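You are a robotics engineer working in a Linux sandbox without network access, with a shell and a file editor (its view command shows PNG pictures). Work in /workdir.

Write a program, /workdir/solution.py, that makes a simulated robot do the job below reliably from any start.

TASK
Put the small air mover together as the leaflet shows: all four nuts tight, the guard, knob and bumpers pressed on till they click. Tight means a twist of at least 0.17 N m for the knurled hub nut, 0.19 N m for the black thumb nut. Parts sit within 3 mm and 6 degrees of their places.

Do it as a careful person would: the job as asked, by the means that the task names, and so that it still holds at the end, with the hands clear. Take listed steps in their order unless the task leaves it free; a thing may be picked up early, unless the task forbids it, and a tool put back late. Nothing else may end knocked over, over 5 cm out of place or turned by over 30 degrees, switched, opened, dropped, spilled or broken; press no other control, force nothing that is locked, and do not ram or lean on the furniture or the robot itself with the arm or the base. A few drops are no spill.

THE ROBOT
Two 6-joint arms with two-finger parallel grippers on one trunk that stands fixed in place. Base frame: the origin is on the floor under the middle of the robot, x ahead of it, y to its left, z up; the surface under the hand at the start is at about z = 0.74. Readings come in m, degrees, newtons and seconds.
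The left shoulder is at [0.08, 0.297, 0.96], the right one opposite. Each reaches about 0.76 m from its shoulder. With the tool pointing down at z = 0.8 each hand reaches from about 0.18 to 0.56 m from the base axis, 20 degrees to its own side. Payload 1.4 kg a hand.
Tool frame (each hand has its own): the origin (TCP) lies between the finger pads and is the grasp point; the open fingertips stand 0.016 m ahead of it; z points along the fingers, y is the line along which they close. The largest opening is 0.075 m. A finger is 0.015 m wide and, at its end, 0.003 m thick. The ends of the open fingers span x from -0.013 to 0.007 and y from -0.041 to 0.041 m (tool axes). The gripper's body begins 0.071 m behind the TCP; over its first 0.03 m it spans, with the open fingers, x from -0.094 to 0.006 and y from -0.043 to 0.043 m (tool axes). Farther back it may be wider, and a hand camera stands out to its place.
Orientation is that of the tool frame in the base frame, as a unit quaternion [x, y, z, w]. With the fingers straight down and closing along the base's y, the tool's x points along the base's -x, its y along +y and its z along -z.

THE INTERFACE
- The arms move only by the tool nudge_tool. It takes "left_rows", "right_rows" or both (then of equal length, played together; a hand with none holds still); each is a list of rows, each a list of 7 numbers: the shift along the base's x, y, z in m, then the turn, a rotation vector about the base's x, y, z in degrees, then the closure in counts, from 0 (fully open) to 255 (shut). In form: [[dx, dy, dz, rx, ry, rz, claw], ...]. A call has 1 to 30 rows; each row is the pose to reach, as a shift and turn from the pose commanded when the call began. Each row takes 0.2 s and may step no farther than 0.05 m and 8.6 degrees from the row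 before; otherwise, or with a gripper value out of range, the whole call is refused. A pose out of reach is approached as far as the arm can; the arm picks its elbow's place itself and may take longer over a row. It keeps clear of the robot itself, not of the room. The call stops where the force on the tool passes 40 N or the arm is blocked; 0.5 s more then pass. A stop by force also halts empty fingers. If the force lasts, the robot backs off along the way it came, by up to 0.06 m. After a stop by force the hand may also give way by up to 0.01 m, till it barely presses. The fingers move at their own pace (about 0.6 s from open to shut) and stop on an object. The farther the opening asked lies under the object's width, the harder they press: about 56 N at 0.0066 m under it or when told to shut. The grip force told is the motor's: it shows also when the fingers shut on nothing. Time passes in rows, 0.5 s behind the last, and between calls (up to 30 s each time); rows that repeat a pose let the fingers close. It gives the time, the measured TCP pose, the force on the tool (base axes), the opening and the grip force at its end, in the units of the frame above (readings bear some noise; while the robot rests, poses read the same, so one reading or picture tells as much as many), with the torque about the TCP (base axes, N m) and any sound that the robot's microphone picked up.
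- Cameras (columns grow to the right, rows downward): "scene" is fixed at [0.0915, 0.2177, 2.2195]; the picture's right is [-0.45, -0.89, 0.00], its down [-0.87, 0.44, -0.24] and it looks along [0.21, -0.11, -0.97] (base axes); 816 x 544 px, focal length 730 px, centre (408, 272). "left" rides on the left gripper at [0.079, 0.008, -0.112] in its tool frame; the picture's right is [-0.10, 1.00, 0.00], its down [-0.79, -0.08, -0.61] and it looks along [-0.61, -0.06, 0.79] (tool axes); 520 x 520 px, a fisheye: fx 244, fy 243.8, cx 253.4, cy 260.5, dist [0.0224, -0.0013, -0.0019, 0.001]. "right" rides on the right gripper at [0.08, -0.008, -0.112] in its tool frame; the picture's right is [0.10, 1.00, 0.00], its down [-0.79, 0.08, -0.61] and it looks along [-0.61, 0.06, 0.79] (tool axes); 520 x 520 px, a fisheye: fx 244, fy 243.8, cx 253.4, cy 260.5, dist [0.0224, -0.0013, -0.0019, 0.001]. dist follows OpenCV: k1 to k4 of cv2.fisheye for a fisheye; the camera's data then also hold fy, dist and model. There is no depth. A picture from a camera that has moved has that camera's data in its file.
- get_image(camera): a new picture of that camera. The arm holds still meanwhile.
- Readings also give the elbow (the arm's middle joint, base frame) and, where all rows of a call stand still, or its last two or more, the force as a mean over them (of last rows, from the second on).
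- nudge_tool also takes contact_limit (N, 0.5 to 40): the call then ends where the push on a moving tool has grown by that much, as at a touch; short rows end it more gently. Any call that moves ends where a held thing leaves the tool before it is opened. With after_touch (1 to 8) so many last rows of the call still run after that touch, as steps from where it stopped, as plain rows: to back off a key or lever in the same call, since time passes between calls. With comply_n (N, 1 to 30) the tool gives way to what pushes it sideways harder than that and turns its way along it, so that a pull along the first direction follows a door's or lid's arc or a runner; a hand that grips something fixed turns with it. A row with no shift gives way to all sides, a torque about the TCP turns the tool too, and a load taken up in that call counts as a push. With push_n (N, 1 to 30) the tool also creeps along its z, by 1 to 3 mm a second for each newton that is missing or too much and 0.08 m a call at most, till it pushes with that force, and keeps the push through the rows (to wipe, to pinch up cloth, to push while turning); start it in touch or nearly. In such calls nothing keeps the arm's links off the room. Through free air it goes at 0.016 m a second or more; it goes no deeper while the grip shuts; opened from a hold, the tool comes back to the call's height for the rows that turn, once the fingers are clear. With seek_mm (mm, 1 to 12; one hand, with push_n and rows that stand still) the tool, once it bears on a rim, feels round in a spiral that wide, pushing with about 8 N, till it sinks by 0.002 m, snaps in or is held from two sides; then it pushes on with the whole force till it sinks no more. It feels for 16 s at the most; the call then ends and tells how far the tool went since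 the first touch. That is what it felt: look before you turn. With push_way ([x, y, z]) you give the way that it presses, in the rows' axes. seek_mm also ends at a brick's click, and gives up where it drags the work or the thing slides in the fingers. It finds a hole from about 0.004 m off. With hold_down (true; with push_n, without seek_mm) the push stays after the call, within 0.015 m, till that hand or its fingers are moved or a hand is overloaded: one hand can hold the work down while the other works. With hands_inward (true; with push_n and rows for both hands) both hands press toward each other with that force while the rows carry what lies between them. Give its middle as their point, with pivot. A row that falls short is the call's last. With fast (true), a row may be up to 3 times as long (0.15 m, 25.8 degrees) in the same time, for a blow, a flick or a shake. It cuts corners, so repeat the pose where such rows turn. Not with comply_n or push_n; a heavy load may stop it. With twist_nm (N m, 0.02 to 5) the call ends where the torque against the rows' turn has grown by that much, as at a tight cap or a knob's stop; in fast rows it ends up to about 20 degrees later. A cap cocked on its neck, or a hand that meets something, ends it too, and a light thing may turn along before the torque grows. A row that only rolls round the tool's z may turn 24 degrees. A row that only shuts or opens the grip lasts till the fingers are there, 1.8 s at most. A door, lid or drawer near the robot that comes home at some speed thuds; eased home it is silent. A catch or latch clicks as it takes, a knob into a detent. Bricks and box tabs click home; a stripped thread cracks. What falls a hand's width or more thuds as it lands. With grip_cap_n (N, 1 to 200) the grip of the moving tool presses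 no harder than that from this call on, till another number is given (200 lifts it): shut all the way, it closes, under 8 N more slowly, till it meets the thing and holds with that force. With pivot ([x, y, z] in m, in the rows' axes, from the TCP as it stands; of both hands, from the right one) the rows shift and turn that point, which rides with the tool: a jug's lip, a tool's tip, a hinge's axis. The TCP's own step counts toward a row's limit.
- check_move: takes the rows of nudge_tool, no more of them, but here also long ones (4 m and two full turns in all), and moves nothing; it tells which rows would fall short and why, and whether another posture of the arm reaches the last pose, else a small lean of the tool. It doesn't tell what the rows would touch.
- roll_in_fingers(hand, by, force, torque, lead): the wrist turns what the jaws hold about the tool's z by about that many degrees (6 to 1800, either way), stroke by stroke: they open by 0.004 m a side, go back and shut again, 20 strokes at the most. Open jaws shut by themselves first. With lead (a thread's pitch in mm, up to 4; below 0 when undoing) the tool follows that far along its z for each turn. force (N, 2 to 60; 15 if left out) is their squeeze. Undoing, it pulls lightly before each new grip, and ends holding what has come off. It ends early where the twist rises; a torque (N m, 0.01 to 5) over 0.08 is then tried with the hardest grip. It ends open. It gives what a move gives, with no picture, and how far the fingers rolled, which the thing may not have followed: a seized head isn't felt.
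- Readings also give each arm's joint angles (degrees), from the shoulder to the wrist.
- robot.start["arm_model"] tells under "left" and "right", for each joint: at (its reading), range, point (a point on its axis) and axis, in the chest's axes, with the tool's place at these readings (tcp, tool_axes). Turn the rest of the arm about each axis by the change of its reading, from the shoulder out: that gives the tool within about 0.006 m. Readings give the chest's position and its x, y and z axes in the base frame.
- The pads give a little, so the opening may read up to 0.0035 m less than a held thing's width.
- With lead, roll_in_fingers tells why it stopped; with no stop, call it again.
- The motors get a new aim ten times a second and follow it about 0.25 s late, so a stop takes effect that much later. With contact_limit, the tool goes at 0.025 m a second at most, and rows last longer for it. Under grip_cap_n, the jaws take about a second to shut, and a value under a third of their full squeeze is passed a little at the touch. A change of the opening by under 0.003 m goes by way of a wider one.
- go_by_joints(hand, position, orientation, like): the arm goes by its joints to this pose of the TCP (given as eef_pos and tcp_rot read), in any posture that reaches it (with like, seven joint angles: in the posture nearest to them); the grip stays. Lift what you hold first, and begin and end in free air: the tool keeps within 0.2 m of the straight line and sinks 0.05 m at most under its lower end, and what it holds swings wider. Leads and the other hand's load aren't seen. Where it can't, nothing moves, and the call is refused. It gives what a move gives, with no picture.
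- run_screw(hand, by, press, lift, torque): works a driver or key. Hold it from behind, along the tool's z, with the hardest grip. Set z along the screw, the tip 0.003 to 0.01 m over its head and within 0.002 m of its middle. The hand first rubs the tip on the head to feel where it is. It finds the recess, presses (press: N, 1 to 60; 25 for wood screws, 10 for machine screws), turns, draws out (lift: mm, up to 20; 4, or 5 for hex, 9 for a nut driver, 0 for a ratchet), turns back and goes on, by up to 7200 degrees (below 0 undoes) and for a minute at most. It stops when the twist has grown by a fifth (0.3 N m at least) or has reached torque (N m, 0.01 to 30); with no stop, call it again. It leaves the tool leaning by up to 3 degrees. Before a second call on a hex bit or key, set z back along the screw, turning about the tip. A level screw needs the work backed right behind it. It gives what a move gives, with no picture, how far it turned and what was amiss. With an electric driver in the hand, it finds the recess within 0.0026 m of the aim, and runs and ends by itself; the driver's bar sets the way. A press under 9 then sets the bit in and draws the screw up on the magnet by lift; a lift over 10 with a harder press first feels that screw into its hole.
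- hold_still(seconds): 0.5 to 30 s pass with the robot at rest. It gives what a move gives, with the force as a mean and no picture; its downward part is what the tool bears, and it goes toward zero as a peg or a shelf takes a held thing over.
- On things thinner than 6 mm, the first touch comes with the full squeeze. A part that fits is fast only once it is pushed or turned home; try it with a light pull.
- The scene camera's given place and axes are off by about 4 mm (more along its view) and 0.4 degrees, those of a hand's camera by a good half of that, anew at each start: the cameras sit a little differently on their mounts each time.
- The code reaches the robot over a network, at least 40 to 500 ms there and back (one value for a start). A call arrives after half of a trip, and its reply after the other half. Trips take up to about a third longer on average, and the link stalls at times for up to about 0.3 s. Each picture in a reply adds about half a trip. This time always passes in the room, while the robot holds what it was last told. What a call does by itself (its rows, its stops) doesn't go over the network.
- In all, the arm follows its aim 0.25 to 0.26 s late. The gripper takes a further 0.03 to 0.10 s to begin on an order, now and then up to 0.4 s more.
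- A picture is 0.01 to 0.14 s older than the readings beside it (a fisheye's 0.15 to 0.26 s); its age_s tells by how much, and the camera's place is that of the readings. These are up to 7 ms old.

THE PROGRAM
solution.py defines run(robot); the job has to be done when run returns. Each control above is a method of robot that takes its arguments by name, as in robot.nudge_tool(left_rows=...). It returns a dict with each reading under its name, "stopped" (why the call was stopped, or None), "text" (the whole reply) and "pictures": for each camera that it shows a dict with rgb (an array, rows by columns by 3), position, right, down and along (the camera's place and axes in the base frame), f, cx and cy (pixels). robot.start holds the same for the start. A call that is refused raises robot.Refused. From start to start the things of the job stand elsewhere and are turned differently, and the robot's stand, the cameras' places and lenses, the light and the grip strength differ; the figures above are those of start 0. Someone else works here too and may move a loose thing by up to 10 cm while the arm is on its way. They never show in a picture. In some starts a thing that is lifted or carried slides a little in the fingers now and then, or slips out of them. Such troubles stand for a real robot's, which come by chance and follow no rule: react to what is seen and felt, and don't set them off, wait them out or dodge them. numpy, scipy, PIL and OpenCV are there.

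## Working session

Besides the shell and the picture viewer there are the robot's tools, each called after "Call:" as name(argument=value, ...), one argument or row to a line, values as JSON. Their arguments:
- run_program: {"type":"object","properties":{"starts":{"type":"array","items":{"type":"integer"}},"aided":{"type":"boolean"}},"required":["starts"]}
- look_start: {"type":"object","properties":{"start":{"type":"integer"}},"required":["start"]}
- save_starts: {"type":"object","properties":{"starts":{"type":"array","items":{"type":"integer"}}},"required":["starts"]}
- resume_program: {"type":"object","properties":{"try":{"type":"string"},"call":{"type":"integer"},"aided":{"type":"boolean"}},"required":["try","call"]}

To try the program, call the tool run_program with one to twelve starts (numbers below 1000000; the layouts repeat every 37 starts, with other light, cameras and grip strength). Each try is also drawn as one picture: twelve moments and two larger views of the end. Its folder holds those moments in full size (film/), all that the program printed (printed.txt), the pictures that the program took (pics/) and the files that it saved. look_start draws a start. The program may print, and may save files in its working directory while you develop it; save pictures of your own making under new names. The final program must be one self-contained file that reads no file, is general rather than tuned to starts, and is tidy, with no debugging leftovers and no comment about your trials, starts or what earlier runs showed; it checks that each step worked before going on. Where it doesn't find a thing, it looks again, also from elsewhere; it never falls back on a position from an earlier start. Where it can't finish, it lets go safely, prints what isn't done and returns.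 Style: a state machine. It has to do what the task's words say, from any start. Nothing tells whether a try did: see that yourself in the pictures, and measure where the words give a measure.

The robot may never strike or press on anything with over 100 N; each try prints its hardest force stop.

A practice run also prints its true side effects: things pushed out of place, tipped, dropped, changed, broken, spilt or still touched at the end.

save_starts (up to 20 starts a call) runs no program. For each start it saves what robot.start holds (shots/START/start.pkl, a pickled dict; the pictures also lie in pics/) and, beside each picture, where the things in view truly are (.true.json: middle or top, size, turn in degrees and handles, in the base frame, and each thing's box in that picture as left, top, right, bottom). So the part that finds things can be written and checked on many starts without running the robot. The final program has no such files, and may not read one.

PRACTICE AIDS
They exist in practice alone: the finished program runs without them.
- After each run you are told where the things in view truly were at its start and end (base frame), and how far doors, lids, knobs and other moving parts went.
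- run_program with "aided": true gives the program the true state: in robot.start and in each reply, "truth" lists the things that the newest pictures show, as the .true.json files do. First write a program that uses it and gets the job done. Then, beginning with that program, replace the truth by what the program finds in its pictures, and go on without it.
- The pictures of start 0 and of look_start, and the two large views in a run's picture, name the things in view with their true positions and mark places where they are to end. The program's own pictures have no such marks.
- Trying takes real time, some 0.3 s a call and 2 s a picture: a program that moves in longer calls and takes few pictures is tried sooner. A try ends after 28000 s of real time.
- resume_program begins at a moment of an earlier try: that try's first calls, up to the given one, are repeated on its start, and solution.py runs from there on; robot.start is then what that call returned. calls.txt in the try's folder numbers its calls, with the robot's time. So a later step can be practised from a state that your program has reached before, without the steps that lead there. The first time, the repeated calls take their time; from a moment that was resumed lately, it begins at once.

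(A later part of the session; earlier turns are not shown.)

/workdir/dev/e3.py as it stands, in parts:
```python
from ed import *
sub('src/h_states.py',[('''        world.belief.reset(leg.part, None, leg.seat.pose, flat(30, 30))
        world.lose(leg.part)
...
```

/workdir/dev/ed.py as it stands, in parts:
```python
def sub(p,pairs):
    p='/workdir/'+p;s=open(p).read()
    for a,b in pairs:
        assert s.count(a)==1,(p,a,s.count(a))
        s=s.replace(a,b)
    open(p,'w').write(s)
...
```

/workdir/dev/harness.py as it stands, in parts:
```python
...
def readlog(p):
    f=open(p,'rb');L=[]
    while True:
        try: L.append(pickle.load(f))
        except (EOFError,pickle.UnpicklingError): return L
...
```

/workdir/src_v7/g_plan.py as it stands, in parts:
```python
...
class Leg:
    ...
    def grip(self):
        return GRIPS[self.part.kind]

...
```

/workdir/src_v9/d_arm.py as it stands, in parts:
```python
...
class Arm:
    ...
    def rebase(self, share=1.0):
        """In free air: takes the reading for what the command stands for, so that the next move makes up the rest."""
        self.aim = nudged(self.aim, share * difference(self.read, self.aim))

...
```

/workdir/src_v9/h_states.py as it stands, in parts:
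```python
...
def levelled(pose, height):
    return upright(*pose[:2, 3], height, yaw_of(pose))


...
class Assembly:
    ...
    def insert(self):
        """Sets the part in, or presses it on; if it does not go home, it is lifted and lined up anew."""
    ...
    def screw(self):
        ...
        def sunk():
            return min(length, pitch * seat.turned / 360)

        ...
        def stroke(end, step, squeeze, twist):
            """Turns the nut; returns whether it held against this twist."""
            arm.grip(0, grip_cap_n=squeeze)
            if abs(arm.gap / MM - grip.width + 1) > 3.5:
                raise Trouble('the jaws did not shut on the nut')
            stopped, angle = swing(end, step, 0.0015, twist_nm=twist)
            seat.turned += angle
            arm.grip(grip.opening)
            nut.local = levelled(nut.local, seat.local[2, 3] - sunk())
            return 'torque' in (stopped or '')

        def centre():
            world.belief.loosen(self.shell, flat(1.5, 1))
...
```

```bash
cd /workdir; cat dev/harness.py | head -170; ls runs/025_start124/ runs/025_start124/snap | head -60; grep "^  #239" runs/025_start124/out.txt
```

```text
import sys,os,time,pickle,json,traceback
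import numpy as np,cv2
import core as C
from models import KEY
np.set_printoptions(precision=2,suppress=True,linewidth=200)
C.Shape.shiny=False
OFFS={'lower':(22.5,-24.3),'upper':(22.2,-9.3),'motor':(0,10.3)}
REN={'cap':'capacitor','hubnut':'hub nut'}
def truth_pose(t):
    k=KEY[t['name']];k=REN.get(k,k);R=C.about(2,np.radians(t['yaw']))
    p=np.array(t['centre'])-R@np.r_[OFFS.get(k,(0,0)),0]*1e-3;p[2]=t['foot_top_z'][0]
    return k,C.frame(R,p)
class Proxy:
    def __init__(s,robot,n=0):
        s.robot=robot;s.start=robot.start;s.Refused=robot.Refused;s.n=n;s.log=[];s.truth=robot.start.get('truth');s.t0=time.time();s.last=robot.start
        s.f=open('log.pkl','wb');pickle.dump(dict(n=n,name='start',r=robot.start),s.f)
    def __getattr__(s,name):
        if name.startswith('__'): raise AttributeError(name)
        def f(**k):
            r=getattr(s.robot,name)(**k);s.n+=1
            pickle.dump(dict(n=s.n,name=name,args=k,r=r),s.f);s.f.flush()
            if r.get('truth'): s.truth=r['truth']
            if 'clock' in r and 'left_eef_pos' in r:
                s.last=r
                h=k.get('hand') or ('left' if 'left_rows' in k else 'right')
                rows=k.get(h+'_rows');o={a:(np.round(b,3).tolist() if isinstance(b,(list,float)) else b) for a,b in k.items() if not a.endswith('rows')}
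                d=f"{len(rows)}r {np.array(rows[-1][:3])*1e3} {np.linalg.norm(rows[-1][3:6]):.0f}d c{rows[-1][6]}" if rows else name
                extra=[l for l in r['text'].split('\n') if l and not l.startswith(('left','right','clock','chest','truth','{','[','  ')) and 'truth' not in l and 'stops so far' not in l]
                print(f"  #{s.n} t{r['clock']:.0f} {h[0]} {d} {o or ''} -> {np.array(r[h+'_eef_pos'])*1e3} F{np.array(r[h+'_wrist_force'])} Mz{r[h+'_wrist_torque'][2]} g{r[h+'_finger_gap']*1e3:.1f}/{r[h+'_grip_force']:.0f} {'STOP '+str(r['stopped']) if r['stopped'] else ''} {' | '.join(extra)[:400]}",flush=True)
            return r
        return f
def overlay(p,bodies,k=2):
    im=cv2.resize(np.clip(p.rgb,0,255).astype(np.uint8)[:,:,::-1],None,fx=k,fy=k,interpolation=cv2.INTER_CUBIC)
    for b in bodies:
        pts,px,nr,st=p.edges(b,bodies)
        if not len(pts): continue
        y,w=C.matched(*p.peaks(px,nr,st,3,*[True][:b.shape.shiny]),np.zeros(len(px)),.8)
        for q,ww in zip(px,w): cv2.circle(im,tuple(np.round(((q+.5)*k-.5)*8).astype(int)),7,(0,255,0) if ww>.5 else (255,0,255),-1,cv2.LINE_AA,3)
    return im
def hook(px,overlays=True):
    os.makedirs('ov',exist_ok=True);look=C.World.look
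    def f(self,arm,*a,**k):
        p=look(self,arm,*a,**k)
        print(f"  #{px.n} look {arm.name[0]}",' '.join(f"{b.kind[:3]}{'*' if b is arm.held else ''}{b.match:.2f}/{b.shown}" for b in [arm.fingers]+self.things if b.shown>=6 and (b.match<.6 or b.kind in('lower','fingers') or b.parent is not None or C.norm(b.place-arm.pose[:3,3])<.1)),flush=True)
        if overlays: cv2.imwrite(f'ov/{px.n:03d}.jpg',overlay(p,[arm.fingers]+self.things))
        return p
    C.World.look=f
class _P(pickle.Pickler):
    def persistent_id(s,o):
        if isinstance(o,Proxy): return 'robot'
        if isinstance(o,C.Shape):
            if o is C.CASING: return 'casing'
            for k,v in C.SHAPES.items():
                if v is o: return k
class _U(pickle.Unpickler):
    def persistent_load(s,i): return s.px if i=='robot' else C.CASING if i=='casing' else C.SHAPES[i]
def snap(px,obj,label=''):
    os.makedirs('snap',exist_ok=True)
    with open(f'snap/{px.n:04d}.pkl','wb') as f: _P(f).dump(obj)
def load(px,path):
    u=_U(open(path,'rb'));u.px=px;o=u.load()
    if isinstance(o,tuple) and hasattr(o[0],'world'):
        A=o[0]
        for b in A.world.belief.nodes:
            if isinstance(b,C.Body) and not hasattr(b,'grip'): b.grip=C.GRIPS.get(b.kind)
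            if isinstance(b,C.Body) and not hasattr(b,'upset'): b.upset=False
        for a in A.world.arms: a.fingers.shape=C.gripper_shape(a.gap)
        if A.leg and not hasattr(A.leg,'grip'): A.leg.grip=A.leg.part.grip
        if not isinstance(A.blocked_at,list): A.blocked_at=[] if A.blocked_at is None else [A.blocked_at]
    return o
def show_truth(px,kinds=None):
    th=[(t,*truth_pose(t)) for t in px.truth or [] if t['name'] in KEY]
    low=[T for t,k,T in th if k=='lower']
    if not low: return
    L=low[0];out=[f"lower {L[:3,3]*1e3} yaw {np.degrees(C.yaw_of(L)):.0f}"]
    for t,k,T in th:
        X=C.inverse(L)@T
        if k!='lower' and C.norm(X[:2,3])<.15 and (kinds is None or k in kinds): out.append(f"{k} {X[:3,3]*1e3} yaw{np.degrees(C.yaw_of(X)):.0f} tilt{t['tilt']}")
    print('  TRUTH',' ; '.join(out),flush=True)
def wrap(main,n=0,overlays=True):
    def run(robot):
        keep=sys.stdout;sys.stdout=open('out.txt','w');px=Proxy(robot,n);hook(px,overlays)
        try: main(px)
        except Exception: traceback.print_exc(file=sys.stdout)
        print(f'END calls {px.n} real {time.time()-px.t0:.0f} cpu {time.process_time():.0f}');sys.stdout.flush();sys.stdout=keep
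        print(''.join(open('out.txt').readlines()[-3:])[-600:])
    return run
def readlog(p):
    f=open(p,'rb');L=[]
    while True:
        try: L.append(pickle.load(f))
        except (EOFError,pickle.UnpicklingError): return L
class Replay:
    class Refused(Exception): pass
    def __init__(s,folder,n=None):
        s.L=readlog(f'/workdir/runs/{folder}/log.pkl');s.k=0 if n is None else [e['n'] for e in s.L].index(n);s.start=s.L[s.k]['r']
    def __getattr__(s,name):
        if name.startswith('__'): raise AttributeError(name)
        def f(**k):
            s.k+=1;e=s.L[s.k]
            assert e['name']==name,(e['n'],e['name'],name)
            return e['r']
        return f

def tilt_of(T): return np.degrees(np.arctan2(-T[2,0],-T[2,2]))
def start_no():
    import re
    m=re.search(r'start(\d+)',os.getcwd());return int(m.group(1)) if m else -1
def true_of(px,body):
    c=[truth_pose(t)+(t,) for t in px.truth or [] if t['name'] in KEY];c=[(C.norm(T[:3,3]-body.place),T,t) for k,T,t in c if k==body.kind]
    return min(c,key=lambda c:c[0])[1:] if c else (None,None)
class Dev(C.Assembly):
    limit=1e9;skip=False
    def has_entered(s):
        s.zz=s.arm.read[2,3];return super().has_entered()
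    def step(s,state):
        px=s.robot;S=C.State
        if state in(S.CHOOSE,S.ALIGN,S.SCREW): snap(px,(s,state))
        if px.last['clock']>s.limit and state==S.CHOOSE: print('@ LIMIT');return S.FINISH
        before=s.troubles[s.seat];seat=s.seat;n0=px.n;t0=px.last['clock'];c0=time.process_time()
        new=super().step(state)
        l=s.leg;txt=''
        if state==S.SURVEY: txt=f"unseen {[b.kind for b in s.world.unseen()]} bounds {s.world.bounds.ravel()}"
        elif new==S.REACH: txt=f"{l.part.kind} {l.arm.name[0]}{np.degrees(np.arccos(-l.hold[2,2])):.0f}{' RIGHTING lean %d tilts %.0f %.0f -> lean %.0f'%(l.part.lean,tilt_of(l.part.pose@l.hold),tilt_of(l.seat.pose@l.hold),np.degrees(np.arccos(np.clip(l.seat.pose[2,2],-1,1)))) if l.righting else ''} cost {l.cost:.1f} from {l.part.place[:2]} to {'seat' if l.seat.base else l.seat.pose[:2,3]} dyaw {np.degrees(C.wrapped(C.yaw_of(l.seat.pose)-C.yaw_of(l.part.pose))):.0f}"
        elif state==S.GRASP: txt=f"gap {s.arm.gap*1e3:.1f}"
        elif state==S.DRAG: d=C.difference(l.part.pose,l.seat.pose);txt=f"off {d[:2]*1e3} {np.degrees(d[5]):.0f} seen {l.part.seen} m{l.part.match:.2f}"
        elif state in(S.ALIGN,S.FEEL,S.INSERT,S.RELEASE): txt=f"miss {l.seat.miss(l.part)*1e3} skew {np.degrees(l.seat.skew(l.part))} m{l.part.match:.2f}/{l.part.shown}"
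        elif state==S.SCREW: txt=f"turned {seat.turned:.0f} z {seat.miss(seat.part)[2]*1e3:.1f} m{seat.part.match:.2f}"
        if state==S.RIGHT or state==S.REACH and l.part.upset: T,t=true_of(px,l.part);txt+=f" seen {l.part.seen} lean {l.part.lean} m{l.part.match:.2f}/{l.part.shown} TRUE {t and (t['centre'],t['tilt'])}"
        if state==S.INSERT and seat.fastening=='screw' and l.seat.base: txt+=f' deeper {(max(s.blocked_at)-s.zz)*1e3:.1f}'
        if state in(S.RELEASE,S.SCREW):
            p=seat.part if state==S.SCREW else l.part;T,t=true_of(px,p);L,_=true_of(px,s.shell)
            if T is not None and L is not None: X=C.inverse(L)@T;txt+=f" TRUE {X[:3,3]*1e3} yaw {np.degrees(C.yaw_of(X)):.0f} tilt {t['tilt']}"
        bad=s.troubles[seat]>before
        print(f"@ {n0}-{px.n} t{t0:.0f}+{px.last['clock']-t0:.0f} cpu{time.process_time()-c0:.0f} {s.seat.kind} {state.name}{' BAD' if bad else ''} {txt}",flush=True)
        if s.skip and new==S.FINISH and state!=S.FINISH and not all(x.done for x in s.seats) and seat.kind not in('mount','motor','impeller','upper'):
            print('@ SKIP',seat.kind)
            if s.arm.held:
                s.troubles[seat]=0
                try: s.recover()
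                except C.Trouble: pass
                s.finish()
                if s.arm.held: return None
            else: s.let_go(s.arm.gap+.013,.04)
            seat.done=True;return S.CHOOSE
        return new
runs/025_start124/:
calls.txt
film
film.png
log.pkl
out.txt
ov
pics
printed.txt
snap
solution.py

runs/025_start124/snap:
0020.pkl
0031.pkl
0039.pkl
0050.pkl
0058.pkl
0069.pkl
0076.pkl
0090.pkl
0101.pkl
0109.pkl
0121.pkl
0128.pkl
0139.pkl
0147.pkl
0156.pkl
0168.pkl
0244.pkl
0267.pkl
0274.pkl
0289.pkl
0296.pkl
0306.pkl
0308.pkl
0310.pkl
0319.pkl
0332.pkl
0340.pkl
0354.pkl
0362.pkl
0369.pkl
0372.pkl
0379.pkl
0388.pkl
0402.pkl
0487.pkl
0495.pkl
0504.pkl
0518.pkl
0585.pkl
0593.pkl
0599.pkl
0613.pkl
0678.pkl
0686.pkl
0693.pkl
0701.pkl
0713.pkl
  #239 t428 r 11r [ 5.48  5.18 -2.26] 169d c255.0 {'fast': True, 'twist_nm': 0.15} -> [ 441.  -135.2  832.9] F[4.  2.7 1.4] Mz-0.22 g23.1/21 STOP stopped in row 5 (right hand): the torque grew by the amount asked; the commanded pose is now the measured one stopped in row 5 (right hand): the torque grew by the amount asked; the commanded pose is now the measured one
```

```bash
cd /workdir/dev; export OMP_NUM_THREADS=1 OPENBLAS_NUM_THREADS=1; cat > /tmp/q1.py <<'E'
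import sys;sys.path.insert(0,'/workdir/dev')
from harness import *
from scipy.spatial.transform import Rotation as R
L=readlog('/workdir/runs/025_start124/log.pkl')
for e in L:
    if 226<=e['n']<=244 and 'right_tcp_rot' in e['r']:
        r=e['r'];M=R.from_quat(r['right_tcp_rot']).as_matrix()
        rows=e['args'].get('right_rows')
        print(e['n'],'yaw %.1f'%np.degrees(np.arctan2(M[1,1],M[0,1])),'tilt %.1f'%np.degrees(np.arccos(-M[2,2])),np.round(r['right_joint angles'],1),'first',np.round(rows[0][3:6],1) if rows else None,len(rows or []),r['stopped'] and r['stopped'][:30], r['right_wrist_torque'])
E
python /tmp/q1.py | cut -c1-200
```

```text
226 yaw 15.1 tilt 4.2 [17.3 43.5  0.  79.1 61.5 88.9 92.3] first [0. 0. 0.] 1 None [0.03, 0.0, 0.07]
227 yaw -156.0 tilt 4.3 [ 29.2  42.7   0.   80.2  61.3  90.4 -84.9] first [ 1.1  1.5 20.4] 11 None [0.0, 0.04, -0.06]
229 yaw -153.8 tilt 3.9 [ 29.2  42.5   0.   80.2  61.2  90.1 -87. ] first [ 0.1 -0.   0.7] 3 None [-0.04, 0.01, -0.01]
230 yaw -153.7 tilt 4.4 [ 29.3  42.5   0.   80.2  61.6  90.2 -87. ] first [0. 0. 0.] 1 None [0.02, 0.07, -0.05]
231 yaw 127.7 tilt 5.2 [ 24.9  54.4   0.   58.9  71.8  89.3 -12.8] first [ -1.9   0.6 -19.5] 11 stopped in row 6 (right hand): [-0.08, -0.06, 0.04]
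232 yaw 131.1 tilt 5.3 [ 25.   54.4   0.   59.2  71.7  89.1 -16.1] first [0. 0. 0.] 1 None [-0.01, 0.0, -0.04]
233 yaw -151.8 tilt 4.4 [ 29.   42.7   0.   80.4  61.3  90.1 -89.3] first [ 1.1 -1.2 22.3] 5 None [0.04, 0.05, -0.04]
234 yaw -151.1 tilt 4.5 [ 28.9  42.5   0.   80.8  61.2  90.1 -90. ] first [0. 0. 0.] 1 None [-0.03, -0.09, -0.02]
235 yaw 144.6 tilt 4.7 [ 26.2  53.5   0.   61.1  70.1  89.  -28.5] first [0.1 0.1 1.1] 26 None [0.12, -0.06, 1.02]
236 yaw 138.9 tilt 4.8 [ 25.9  53.5   0.   61.4  70.   89.7 -23. ] first [0. 0. 0.] 1 None [0.06, 0.02, 0.06]
237 yaw -152.2 tilt 4.5 [ 28.8  42.7   0.   80.4  61.3  89.9 -89. ] first [ 1.9 -0.4 21.7] 5 None [-0.02, 0.02, -0.05]
238 yaw -151.2 tilt 4.5 [ 28.9  42.5   0.   80.9  61.1  89.9 -89.8] first [0. 0. 0.] 1 None [-0.05, 0.03, -0.04]
239 yaw 160.1 tilt 5.7 [ 27.5  50.8   0.   66.2  68.7  89.8 -42.8] first [ -1.6   0.4 -16.3] 11 stopped in row 5 (right hand): [-0.02, -0.05, -0.22]
240 yaw 166.6 tilt 5.8 [ 27.5  50.6   0.   66.6  68.6  89.7 -49.2] first [0. 0. 0.] 1 None [-0.07, -0.01, -0.05]
241 yaw 173.7 tilt 5.7 [ 27.6  50.3   0.   67.   68.3  89.7 -56.2] first [0.2 0.  1.6] 4 None [-0.06, -0.02, -0.03]
242 yaw 173.9 tilt 5.5 [ 27.6  50.4   0.   66.8  68.3  89.7 -56.4] first [0. 0. 0.] 1 None [-0.01, -0.01, -0.06]
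243 yaw 173.8 tilt 6.1 [ 27.5  48.6   0.   61.1  76.4  89.6 -56.5] first [-0.3  0.6 -0. ] 6 None [-0.02, -0.05, -0.02]
```

```bash
cd /workdir/dev; PYTHONPATH=. python - <<'E'
from ed import sub
sub('src/h_states.py',[("""            arm.grip(grip.opening)
            nut.local = levelled(nut.local, seat.local[2, 3] - sunk())
""","""            arm.grip(grip.opening)
            if stopped:
                arm.rebase()
            nut.local = levelled(nut.local, seat.local[2, 3] - sunk())
""")])
E
cat ../src/g_plan.py
```

```text
# ---------------------------------------------------------------- seats and holds

# The leaflet's steps: the part, what it goes on, where, the heights (mm) at which it rests and at which it
# first meets its seat, and how it is fastened.
LEAFLET = [
    ('mount', 'lower', PINS, 7, 31.2, None),
    ('motor', 'lower', [O], 21, 31.2, None),
    ('impeller', 'motor', [O], 28, 62.7, None),
    ('hub nut', 'motor', [O], 58, 62.7, 'screw'),
    ('knob', 'lower', [KNOB_SHAFT], 34, 44, 'press'),
    ('capacitor', 'lower', [SOCKET], 16, 32, None),
    ('grille', 'lower', [SLOT], 7, 43, None),
    ('upper', 'lower', [O], 44, 60, None),
    ('nut', 'lower', POSTS, 98, 103.6, 'screw'),
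    ('bumper', 'upper', PEGS, 47, 55.3, 'press'),
    ('guard', 'upper', [O], 55, 61, 'press'),
]
# How far each nut runs down its thread, and the thread's pitch.
THREADS = {'hub nut': (7 * MM, 1.05 * MM), 'nut': (6 * MM, 1.0 * MM)}
LIFT, HOVER = 0.025, 0.006


@dataclass(eq=False)
class Seat:
    """A place for a part on another part or, without a base, on the table."""
    kind: str
    base: Body
    local: np.ndarray
    depth: float = 0.0
    fastening: str = None
    part: Body = None
    attempts: int = 0
    turned: float = 0.0
    done: bool = False

    @property
    def gates(self):
        """The heights over its rest at which the part has to be in line; the upper shell passes the grille first."""
        return (42 * MM, self.depth) if self.kind == 'upper' and self.base else (self.depth,)

    @property
    def pose(self):
        return self.local if self.base is None else self.base.pose @ self.local

    def miss(self, part):
        """How far the part is from this seat, where the two meet: the upper shell at its ears, all else at its foot."""
        mouth = np.array([[0, 0, 44 * MM * (self.kind == 'upper')]])
        return (carried(part.pose, mouth) - carried(self.pose, mouth))[0]

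    def skew(self, part):
        """How far the part leans, and how far it is turned, against this seat."""
        yaw = wrapped(yaw_of(part.pose) - yaw_of(self.pose), PERIOD[self.kind]) if self.kind in PERIOD else 0.0
        return norm(part.pose[:3, 2] - self.pose[:3, 2]), yaw


@dataclass(frozen=True)
class Grip:
    """How a part is held (mm, degrees): how low the fingertips go, how wide it is there, how much wider the jaws
    open, how far from the centre they sit, the lines they may close along, and the tool's best tilt."""
    tip: float
    width: float
    slack: float = 14
    radius: float = 0
    lines: range = range(0, 360, 10)
    tilt: float = 0
    centre: tuple = O

    @property
    def opening(self):
        return (self.width + self.slack) * MM

    def outline(self):
        """Points on the open hand and, with a margin behind them, on the shut fingers."""
        shut = gripper_points(self.width * MM) - [3 * MM, 0, 0]
        return np.r_[gripper_points(self.opening), shut[(shut[:, 2] < 14 * MM) & (shut[:, 2] > -20 * MM) & (shut[:, 0] < 0)]]


GRIPS = {
    'mount': Grip(3, 20), 'nut': Grip(4, 25), 'hub nut': Grip(3, 24), 'bumper': Grip(6, 20), 'knob': Grip(4, 28),
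    'capacitor': Grip(27, 26), 'motor': Grip(36, 7.5), 'impeller': Grip(8, 25.5), 'guard': Grip(14, 24),
    'grille': Grip(56, 4.5, 16, lines=range(0, 360, 180)),
    'upper': Grip(33, 43, 18, 68.5, range(100, 350, 10), 20),
    'lower': Grip(20, 4, 18, 88, range(100, 350, 10), 20),
}
PEG_GRIPS = [Grip(48.5, 7.5, centre=peg) for peg in PEGS]
PAD = np.array([0, 0, 9 * MM])
TILTS = np.array([0, 10, 20, 30, 38, 45, 52, 59]) * DEG
LINES = np.arange(0, 360, 10)


def hold_pose(grip, tilt, side, line):
    """The tool's pose in the part's frame, with the jaws closing along this line (degrees)."""
    tilt, side, line = np.broadcast_arrays(tilt, side, line)
    R = pointing((line + side) * DEG, tilt)
    spot = np.stack([*polar(grip.radius, line), 7 * (np.cos(tilt) + np.abs(np.sin(tilt)))], -1) + [*grip.centre, grip.tip]
    return frame(R, spot * MM - R @ PAD)


def crowding(room):
    return np.where(room > 1.5 * MM, 12 * np.exp(-np.abs(room) / (3 * MM)), np.inf)


@functools.lru_cache(None)
def holds(kind, grip):
    """All holds on a part, by tilt, side and line, and how awkward each is in itself."""
    tilt, side, line = np.meshgrid(TILTS, [90, -90] if grip.radius else [90], LINES, indexing='ij')
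    poses = hold_pose(grip, tilt, side, line)
    room = SHAPES[kind].distance(carried(poses, gripper_points(grip.opening)).reshape(-1, 3))
    cost = (tilt / DEG - grip.tilt) ** 2 / (20 if grip.tilt else 30) ** 2 + crowding(room.reshape(*tilt.shape, -1).min(-1) + MM)
    return poses, np.where(np.isin(line, grip.lines), cost - cost.min(), np.inf)


def strain(arm, tools, rise):
    """How awkward these tool poses, and those so much above them, are for the arm's joints."""
    q = arm.joints(tools)
    room = np.minimum(joint_room(q), joint_room(arm.joints(shifted(tools, rise * UP))))
    cost = (q[..., 5] / (110 * DEG)) ** 2 + (42 * DEG / q[..., 2]) ** 4 + 2 * np.exp(-np.abs(room) / (5 * DEG))
    return np.where(room > 0, cost, np.inf)


def tool_costs(world, arm, part, tools, rise):
    """How awkward these tool poses are: for the joints, the hand's room and the camera, or as they have failed."""
    cost = strain(arm, tools, rise)
    usable = np.isfinite(cost)
    if usable.any():
        tools = tools[usable]
        cost[usable] += crowding(world.clearance(tools, part.grip.outline, part))
        cost[usable] += 3 * world.blinded(arm, shifted(tools, (rise - LIFT + HOVER) * UP), part)
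        for off in (difference(tools, failed) for failed in world.failures):
            cost[usable] += 4 * np.exp(-norm(off[:, 3:]) / (50 * DEG)) * (norm(off[:, :2]) < 0.03)
    return cost


def hold_costs(world, part, poses, rise, roughly=False):
    """The costs of all holds, by arm, tilt, side and line, for the part standing in these poses."""
    tools, own = holds(part.kind, part.grip)
    usable = np.isfinite(own)
    tools = poses[..., None, :, :] @ tools[usable]
    table = np.full(poses.shape[:-2] + (2,) + own.shape, np.inf)
    table[..., usable] = own[usable] / 2 + np.stack(
        [strain(arm, tools, rise) if roughly else tool_costs(world, arm, part, tools, rise) for arm in world.arms], -2)
    return table


def alike(table, kind):
    """For each hold, the cost of the best one that the part's symmetry makes equal to it."""
    steps = round(PERIOD.get(kind, 10 * DEG) / (10 * DEG))
    return np.tile(table.reshape(*table.shape[:-1], -1, steps).min(-2), len(LINES) // steps)


def least(table):
    return table.min((-1, -2, -3, -4))


def pick_cost(world, part):
    return least(hold_costs(world, part, part.pose, LIFT))


# ---------------------------------------------------------------- planning

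RELAY_COST, HARD_PICK = 3.0, 8.0
# By how many degrees a righting may fall short of a quarter turn, and at what cost: onto a broad base, and a narrow one.
RIGHTINGS = ((0, 0), (10, 0.5), (20, 2), (28, 5)), ((0, 0), (7, 1), (14, 4))
AS_IT_LIES = 90, 12


@dataclass
class Leg:
    """One hand takes one part, by this hold, to this seat."""
    arm: Arm
    part: Body
    grip: Grip
    hold: np.ndarray
    seat: Seat
    cost: float
    righting: bool = False

    @property
    def overlap(self):
        """How far the fingertips go down beside the part."""
        return min(np.ptp(self.part.shape.points @ self.part.pose[2, :3]) - self.grip.tip * MM, 0.03)


def best_leg(world, part, table, seat):
    index = np.unravel_index(table.argmin(), table.shape)
    return Leg(world.arms[index[0]], part, part.grip, holds(part.kind, part.grip)[0][index[1:]], seat, table[index])


NO_LEG = Leg(None, None, None, None, None, np.inf)


def cheapest(legs):
    return min(legs, key=lambda leg: leg.cost, default=NO_LEG)


def free_poses(world, part, taken=()):
    """Poses in which the part could stand on the table, clear of all else and of these poses of the lower shell."""
    x, y = (np.arange(a, b, 0.035) for a, b in zip(*world.bounds))
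    yaws = np.arange(0, PERIOD.get(part.kind, 30 * DEG) - DEG, 30 * DEG)
    poses = np.array([upright(a, b, TABLE, yaw) for a, b, yaw in itertools.product(x, y, yaws)])
    poses = poses[np.min([norm(poses[:, :2, 3] - arm.root[:2]) for arm in world.arms], 0) < 0.6]
    points = carried(poses, part.shape.footprint())
    inside = (points[..., :2] > world.bounds[0] - 5 * MM) & (points[..., :2] < world.bounds[1] + 5 * MM)
    poses, points = poses[inside.all((1, 2))], points[inside.all((1, 2))]
    others = [b for b in world.things if b is not part] + [Body('lower', CASING, None, T) for T in taken]
    room = np.min([b.distance(points).min(1) for b in others], 0)
    return poses[room > (0.012 if part.shape.radius > 0.05 else 0.028)]


def plan_stop(world, part, take, put=None, taken=()):
    """The best leg to a free place on the table from which the part can be taken on; its cost is that of both legs."""
    def totals(there):
        onward = least(there if put is None else there + put)
        return take + alike(there, part.kind) + onward[..., None, None, None, None] + RELAY_COST

    poses = free_poses(world, part, taken)
    poses = poses[::1 + len(poses) // 200]
    if not len(poses) or not np.isfinite(least(take)):
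        return NO_LEG
    way = 2 * norm(poses[:, :3, 3] - part.place)
    order = np.argsort(least(totals(hold_costs(world, part, poses, LIFT, True))) + way)
    return cheapest(best_leg(world, part, totals(hold_costs(world, part, poses[k], LIFT)) + way[k], Seat(part.kind, None, poses[k]))
                    for k in order[:8])


def plan_righting(world, part, taken=(), quarters=-1):
    """A leg that tips a toppled part about the line of the jaws, by so much of a quarter turn that it falls the rest.

    Where no hand can do that, the leg takes the part as it lies to a place where one can.
    """
    shape, lean = part.shape, part.lean * 90 * DEG
    rest = shape.resting(lean)
    waist = carried(rest, min(part.grip.tip * MM + 0.009, shape.high[2] - 0.004) * UP[None])[0] / MM
    across = replace(part.grip, tip=max(waist[2] - 9.5, 2.5), centre=tuple(waist[:2]))
    ways = [(across, line, RIGHTINGS[bool(part.lean == 2 or shape.radius > 0.025)] + (AS_IT_LIES,)) for line in (0, 180)]
    if part.lean == 1:
        ways += [(replace(across, width=shape.high[2] / MM, centre=O), line, (AS_IT_LIES,)) for line in (90, 270)]
    spins = upright(0, 0, 0, np.arange(0, 360, 360 if part.lean == 1 else 15) * DEG)
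    spots = free_poses(world, part, taken)
    spots = (spots[::1 + len(spots) // 25, None] @ upright(0, 0, 0, np.arange(0, 360, 30) * DEG)).reshape(-1, 4, 4)
    if not len(spots):
        return NO_LEG
    way = 2 * norm(spots[:, :3, 3] - part.place)
    onward = np.min([tool_costs(world, arm, part, spots @ hold_pose(across, -25 * DEG, 90, 180), LIFT) for arm in world.arms], 0)
    options = []
    for arm, (grip, line, rightings), tilt in itertools.product(world.arms, ways, np.arange(-35, 51, 5) * DEG):
        hold = inverse(rest) @ hold_pose(grip, tilt, 90, line)
        with imagined(part, grip=grip):
            take = tool_costs(world, arm, part, part.pose @ spins @ hold, LIFT)
        for short, penalty in rightings if np.isfinite(take.min()) else ():
            put = shape.resting(lean + quarters * (90 - short) * DEG) @ hold
            drop = max(2 * MM - carried(put, grip.outline)[:, 2].min(), 0)
            tools = shifted(spots @ put, drop * UP)
            cost = take.min() + penalty + (drop / (4 * MM)) ** 2 + way + (onward if short == 90 else 0)
            if drop < 0.008:
                leg = Leg(arm, part, grip, spins[take.argmin()] @ hold, None, (cost + strain(arm, tools, LIFT)).min(), True)
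                options.append((leg, cost, tools))
    legs = []
    for leg, cost, tools in sorted(options, key=lambda option: option[0].cost)[:5]:
        cost = cost + tool_costs(world, leg.arm, part, tools, LIFT)
        legs.append(replace(leg, seat=Seat(part.kind, None, tools[cost.argmin()] @ inverse(leg.hold)), cost=cost.min()))
    return cheapest(legs)


def plan_aside(world, part, taken):
    if part.lean:
        return plan_righting(world, part, taken)
    return plan_stop(world, part, hold_costs(world, part, part.pose, LIFT), taken=taken)


def plan_leg(world, part, seat):
    """The next leg of the part's way to its seat: straight there, or to a stop where it is gripped anew."""
    if part.lean:
        return plan_righting(world, part)
    take = hold_costs(world, part, part.pose, LIFT)
    fetch = plan_fetch(world, part) if part.kind == 'upper' and least(take) > HARD_PICK else NO_LEG
    if fetch is not NO_LEG:
        return fetch
    grazing = (TILTS[:, None, None] / (26 * DEG)) ** 4
    put = alike(hold_costs(world, part, seat.pose, seat.depth + LIFT), part.kind) + grazing
    leg = best_leg(world, part, take + put, seat)
    if leg.cost > (least(take) + least(put) + RELAY_COST + 0.5) and part.kind != 'grille':
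        leg = cheapest([leg, plan_stop(world, part, take, put)])
    return leg


def way_between(start, end):
    step = difference(end, start)
    return np.array([nudged(start, share * step) for share in np.linspace(0, 1, 7)])


def in_the_way(world, shell, poses):
    """The things that the shell would meet in these poses, or would stand too close to in the last."""
    points = carried(poses, shell.shape.footprint())
    wanted = np.r_[np.full(len(poses) - 1, 0.008), 0.02]
    rooms = {b: b.distance(points).min(1) for b in world.things if b.parent is None and b is not shell}
    return [b for b, room in rooms.items() if (room < np.minimum(wanted, room[0] - MM)).any()]


def clearing_cost(things):
    return sum(np.inf if b.kind in ('stand', 'lower') else 0.7 + 25 * b.shape.radius for b in things)


@contextlib.contextmanager
def imagined(body, **changes):
    before = dict(vars(body))
    vars(body).update(changes)
    yield
    vars(body).update(before)


def shut_off(world, shell, pose):
    """The small parts that no hand could get at once the shell stood, closed, in this pose."""
    small = [b for b in world.things if b.parent is None and b.seen and b.shape.radius < 0.032 and b.grip]
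    with imagined(shell, local=pose, shape=CASING):
        return [b for b in small if 0 < b.place[0] - shell.place[0] and norm(b.place - shell.place) < 0.32
                and pick_cost(world, b) > HARD_PICK]


def plan_shell(world, seats):
    """The pose of the lower shell in which these seats are easiest to reach, counting the work of getting it there."""
    shell, grille = world.first('lower'), world.first('grille')
    x, y, _ = shell.place
    moves = itertools.product(np.arange(0, -0.22, -0.02), np.arange(-0.1, 0.11, 0.025), np.arange(-120, 121, 15) * DEG)
    poses = np.array([upright(x + dx, y + dy, TABLE, yaw_of(shell.pose) + yaw) for dx, dy, yaw in moves])
    front = carried(poses, shell.shape.footprint())[..., 0].min(1)
    poses = np.r_[[shell.pose], poses[front > world.bounds[0, 0] - 0.01]]
    steps = difference(poses, shell.pose)
    cost = (norm(steps) > 1e-6) * (2.5 + 4 * norm(steps[:, :3]) + norm(steps[:, 3:]) / (60 * DEG))
    for seat in seats:
        spot = (poses @ seat.local)[:, :2, 3]
        side = np.sign(sum(b.place[1] for b in world.things if b.kind == seat.kind and b.root.seen))
        far = np.array([(np.maximum(norm(spot - arm.root[:2]) - 0.42, 0) / 0.13) ** 3 for arm in world.arms])
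        cost += (far + [[RELAY_COST / 2 * (arm.side != side)] for arm in world.arms]).min(0)
        cost += 2 * far.min(0) * (seat.fastening == 'screw')
        cost += (np.maximum((0.39 if seat.kind == 'grille' else 0.3) - spot[:, 0], 0) / 0.03) ** 2
        if seat.kind == 'grille' and grille.root.seen:
            put = alike(hold_costs(world, grille, poses @ seat.local, seat.depth + LIFT, True), 'grille')
            cost += np.minimum(least(hold_costs(world, grille, grille.pose, LIFT) + put), 30)
    best = np.inf, shell.pose
    for k in np.argsort(cost):
        if cost[k] > best[0]:
            break
        blockers = in_the_way(world, shell, way_between(shell.pose, poses[k]))
        total = cost[k] + clearing_cost(blockers)
        if total < best[0]:
            stuck = [pick_cost(world, b) > 12 for b in shut_off(world, shell, poses[k])]
            best = min(best, (total + len(stuck) + 10 * sum(stuck), poses[k]), key=lambda t: t[0])
    return best[1]


def plan_drag(world, shell, goal, grip):
    """A hold on the shell by which one hand can draw it to the goal, or a good part of the way."""
    way = way_between(shell.pose, goal)
    pull = (goal[:3, 3] - shell.place) @ shell.pose[:3, :3]
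    spots = holds(shell.kind, grip)[0][..., :2, 3]
    trailing = norm(pull) - spots @ pull[:2] / norm(spots)
    with imagined(shell, grip=grip):
        tables = hold_costs(world, shell, way, LIFT)
        return cheapest(best_leg(world, shell, tables[:n + 1].max(0) + tables[0] + 10 * trailing + 1.5 * (6 - n),
                                 Seat(shell.kind, None, way[n])) for n in (6, 4, 2))


def plan_fetch(world, shell):
    """The next leg in drawing the upper shell, where it is hard to lift, nearer by one of its pegs."""
    options = []
    for length, heading in itertools.product((0.04, 0.07, 0.1, 0.13), range(100, 261, 20)):
        way = way_between(shell.pose, shifted(shell.pose, [*polar(length, heading), 0]))
        blockers = in_the_way(world, shell, way)
        cost = least(hold_costs(world, shell, way[-1], LIFT, bool(blockers)))
        if cost < HARD_PICK / 2 and np.isfinite(clearing_cost(blockers)):
            options.append((cost + 3 * clearing_cost(blockers) + 10 * length, way, blockers))
    legs = (plan_aside(world, blockers[0], way) if blockers else cheapest(plan_drag(world, shell, way[-1], grip) for grip in PEG_GRIPS)
            for _, way, blockers in sorted(options, key=lambda option: option[0]))
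    return next((leg for leg in legs if np.isfinite(leg.cost)), NO_LEG)


def plan_strokes(world, nut, pose):
    """The arm, the tilt, and the first and last line (degrees) of the longest good stroke on a nut in this pose."""
    table = hold_costs(world, nut, pose, 0.012)[:, :, 0]
    own = holds(nut.kind, nut.grip)[1][:, 0] / 2
    worst, options = table - own, []
    for steps in range(1, 21):
        worst = np.maximum(worst, np.roll(table - own, steps, -1))
        cost = 40 / steps + worst + 2 * own
        arm, tilt, line = np.unravel_index(cost.argmin(), cost.shape)
        options.append((cost.min(), world.arms[arm], TILTS[tilt], LINES[line], LINES[line] - 10 * steps))
    cost, *stroke = min(options, key=lambda option: option[0])
    if not np.isfinite(cost):
        raise Trouble(f'no hand has room to turn the {nut.kind}')
    return stroke
```

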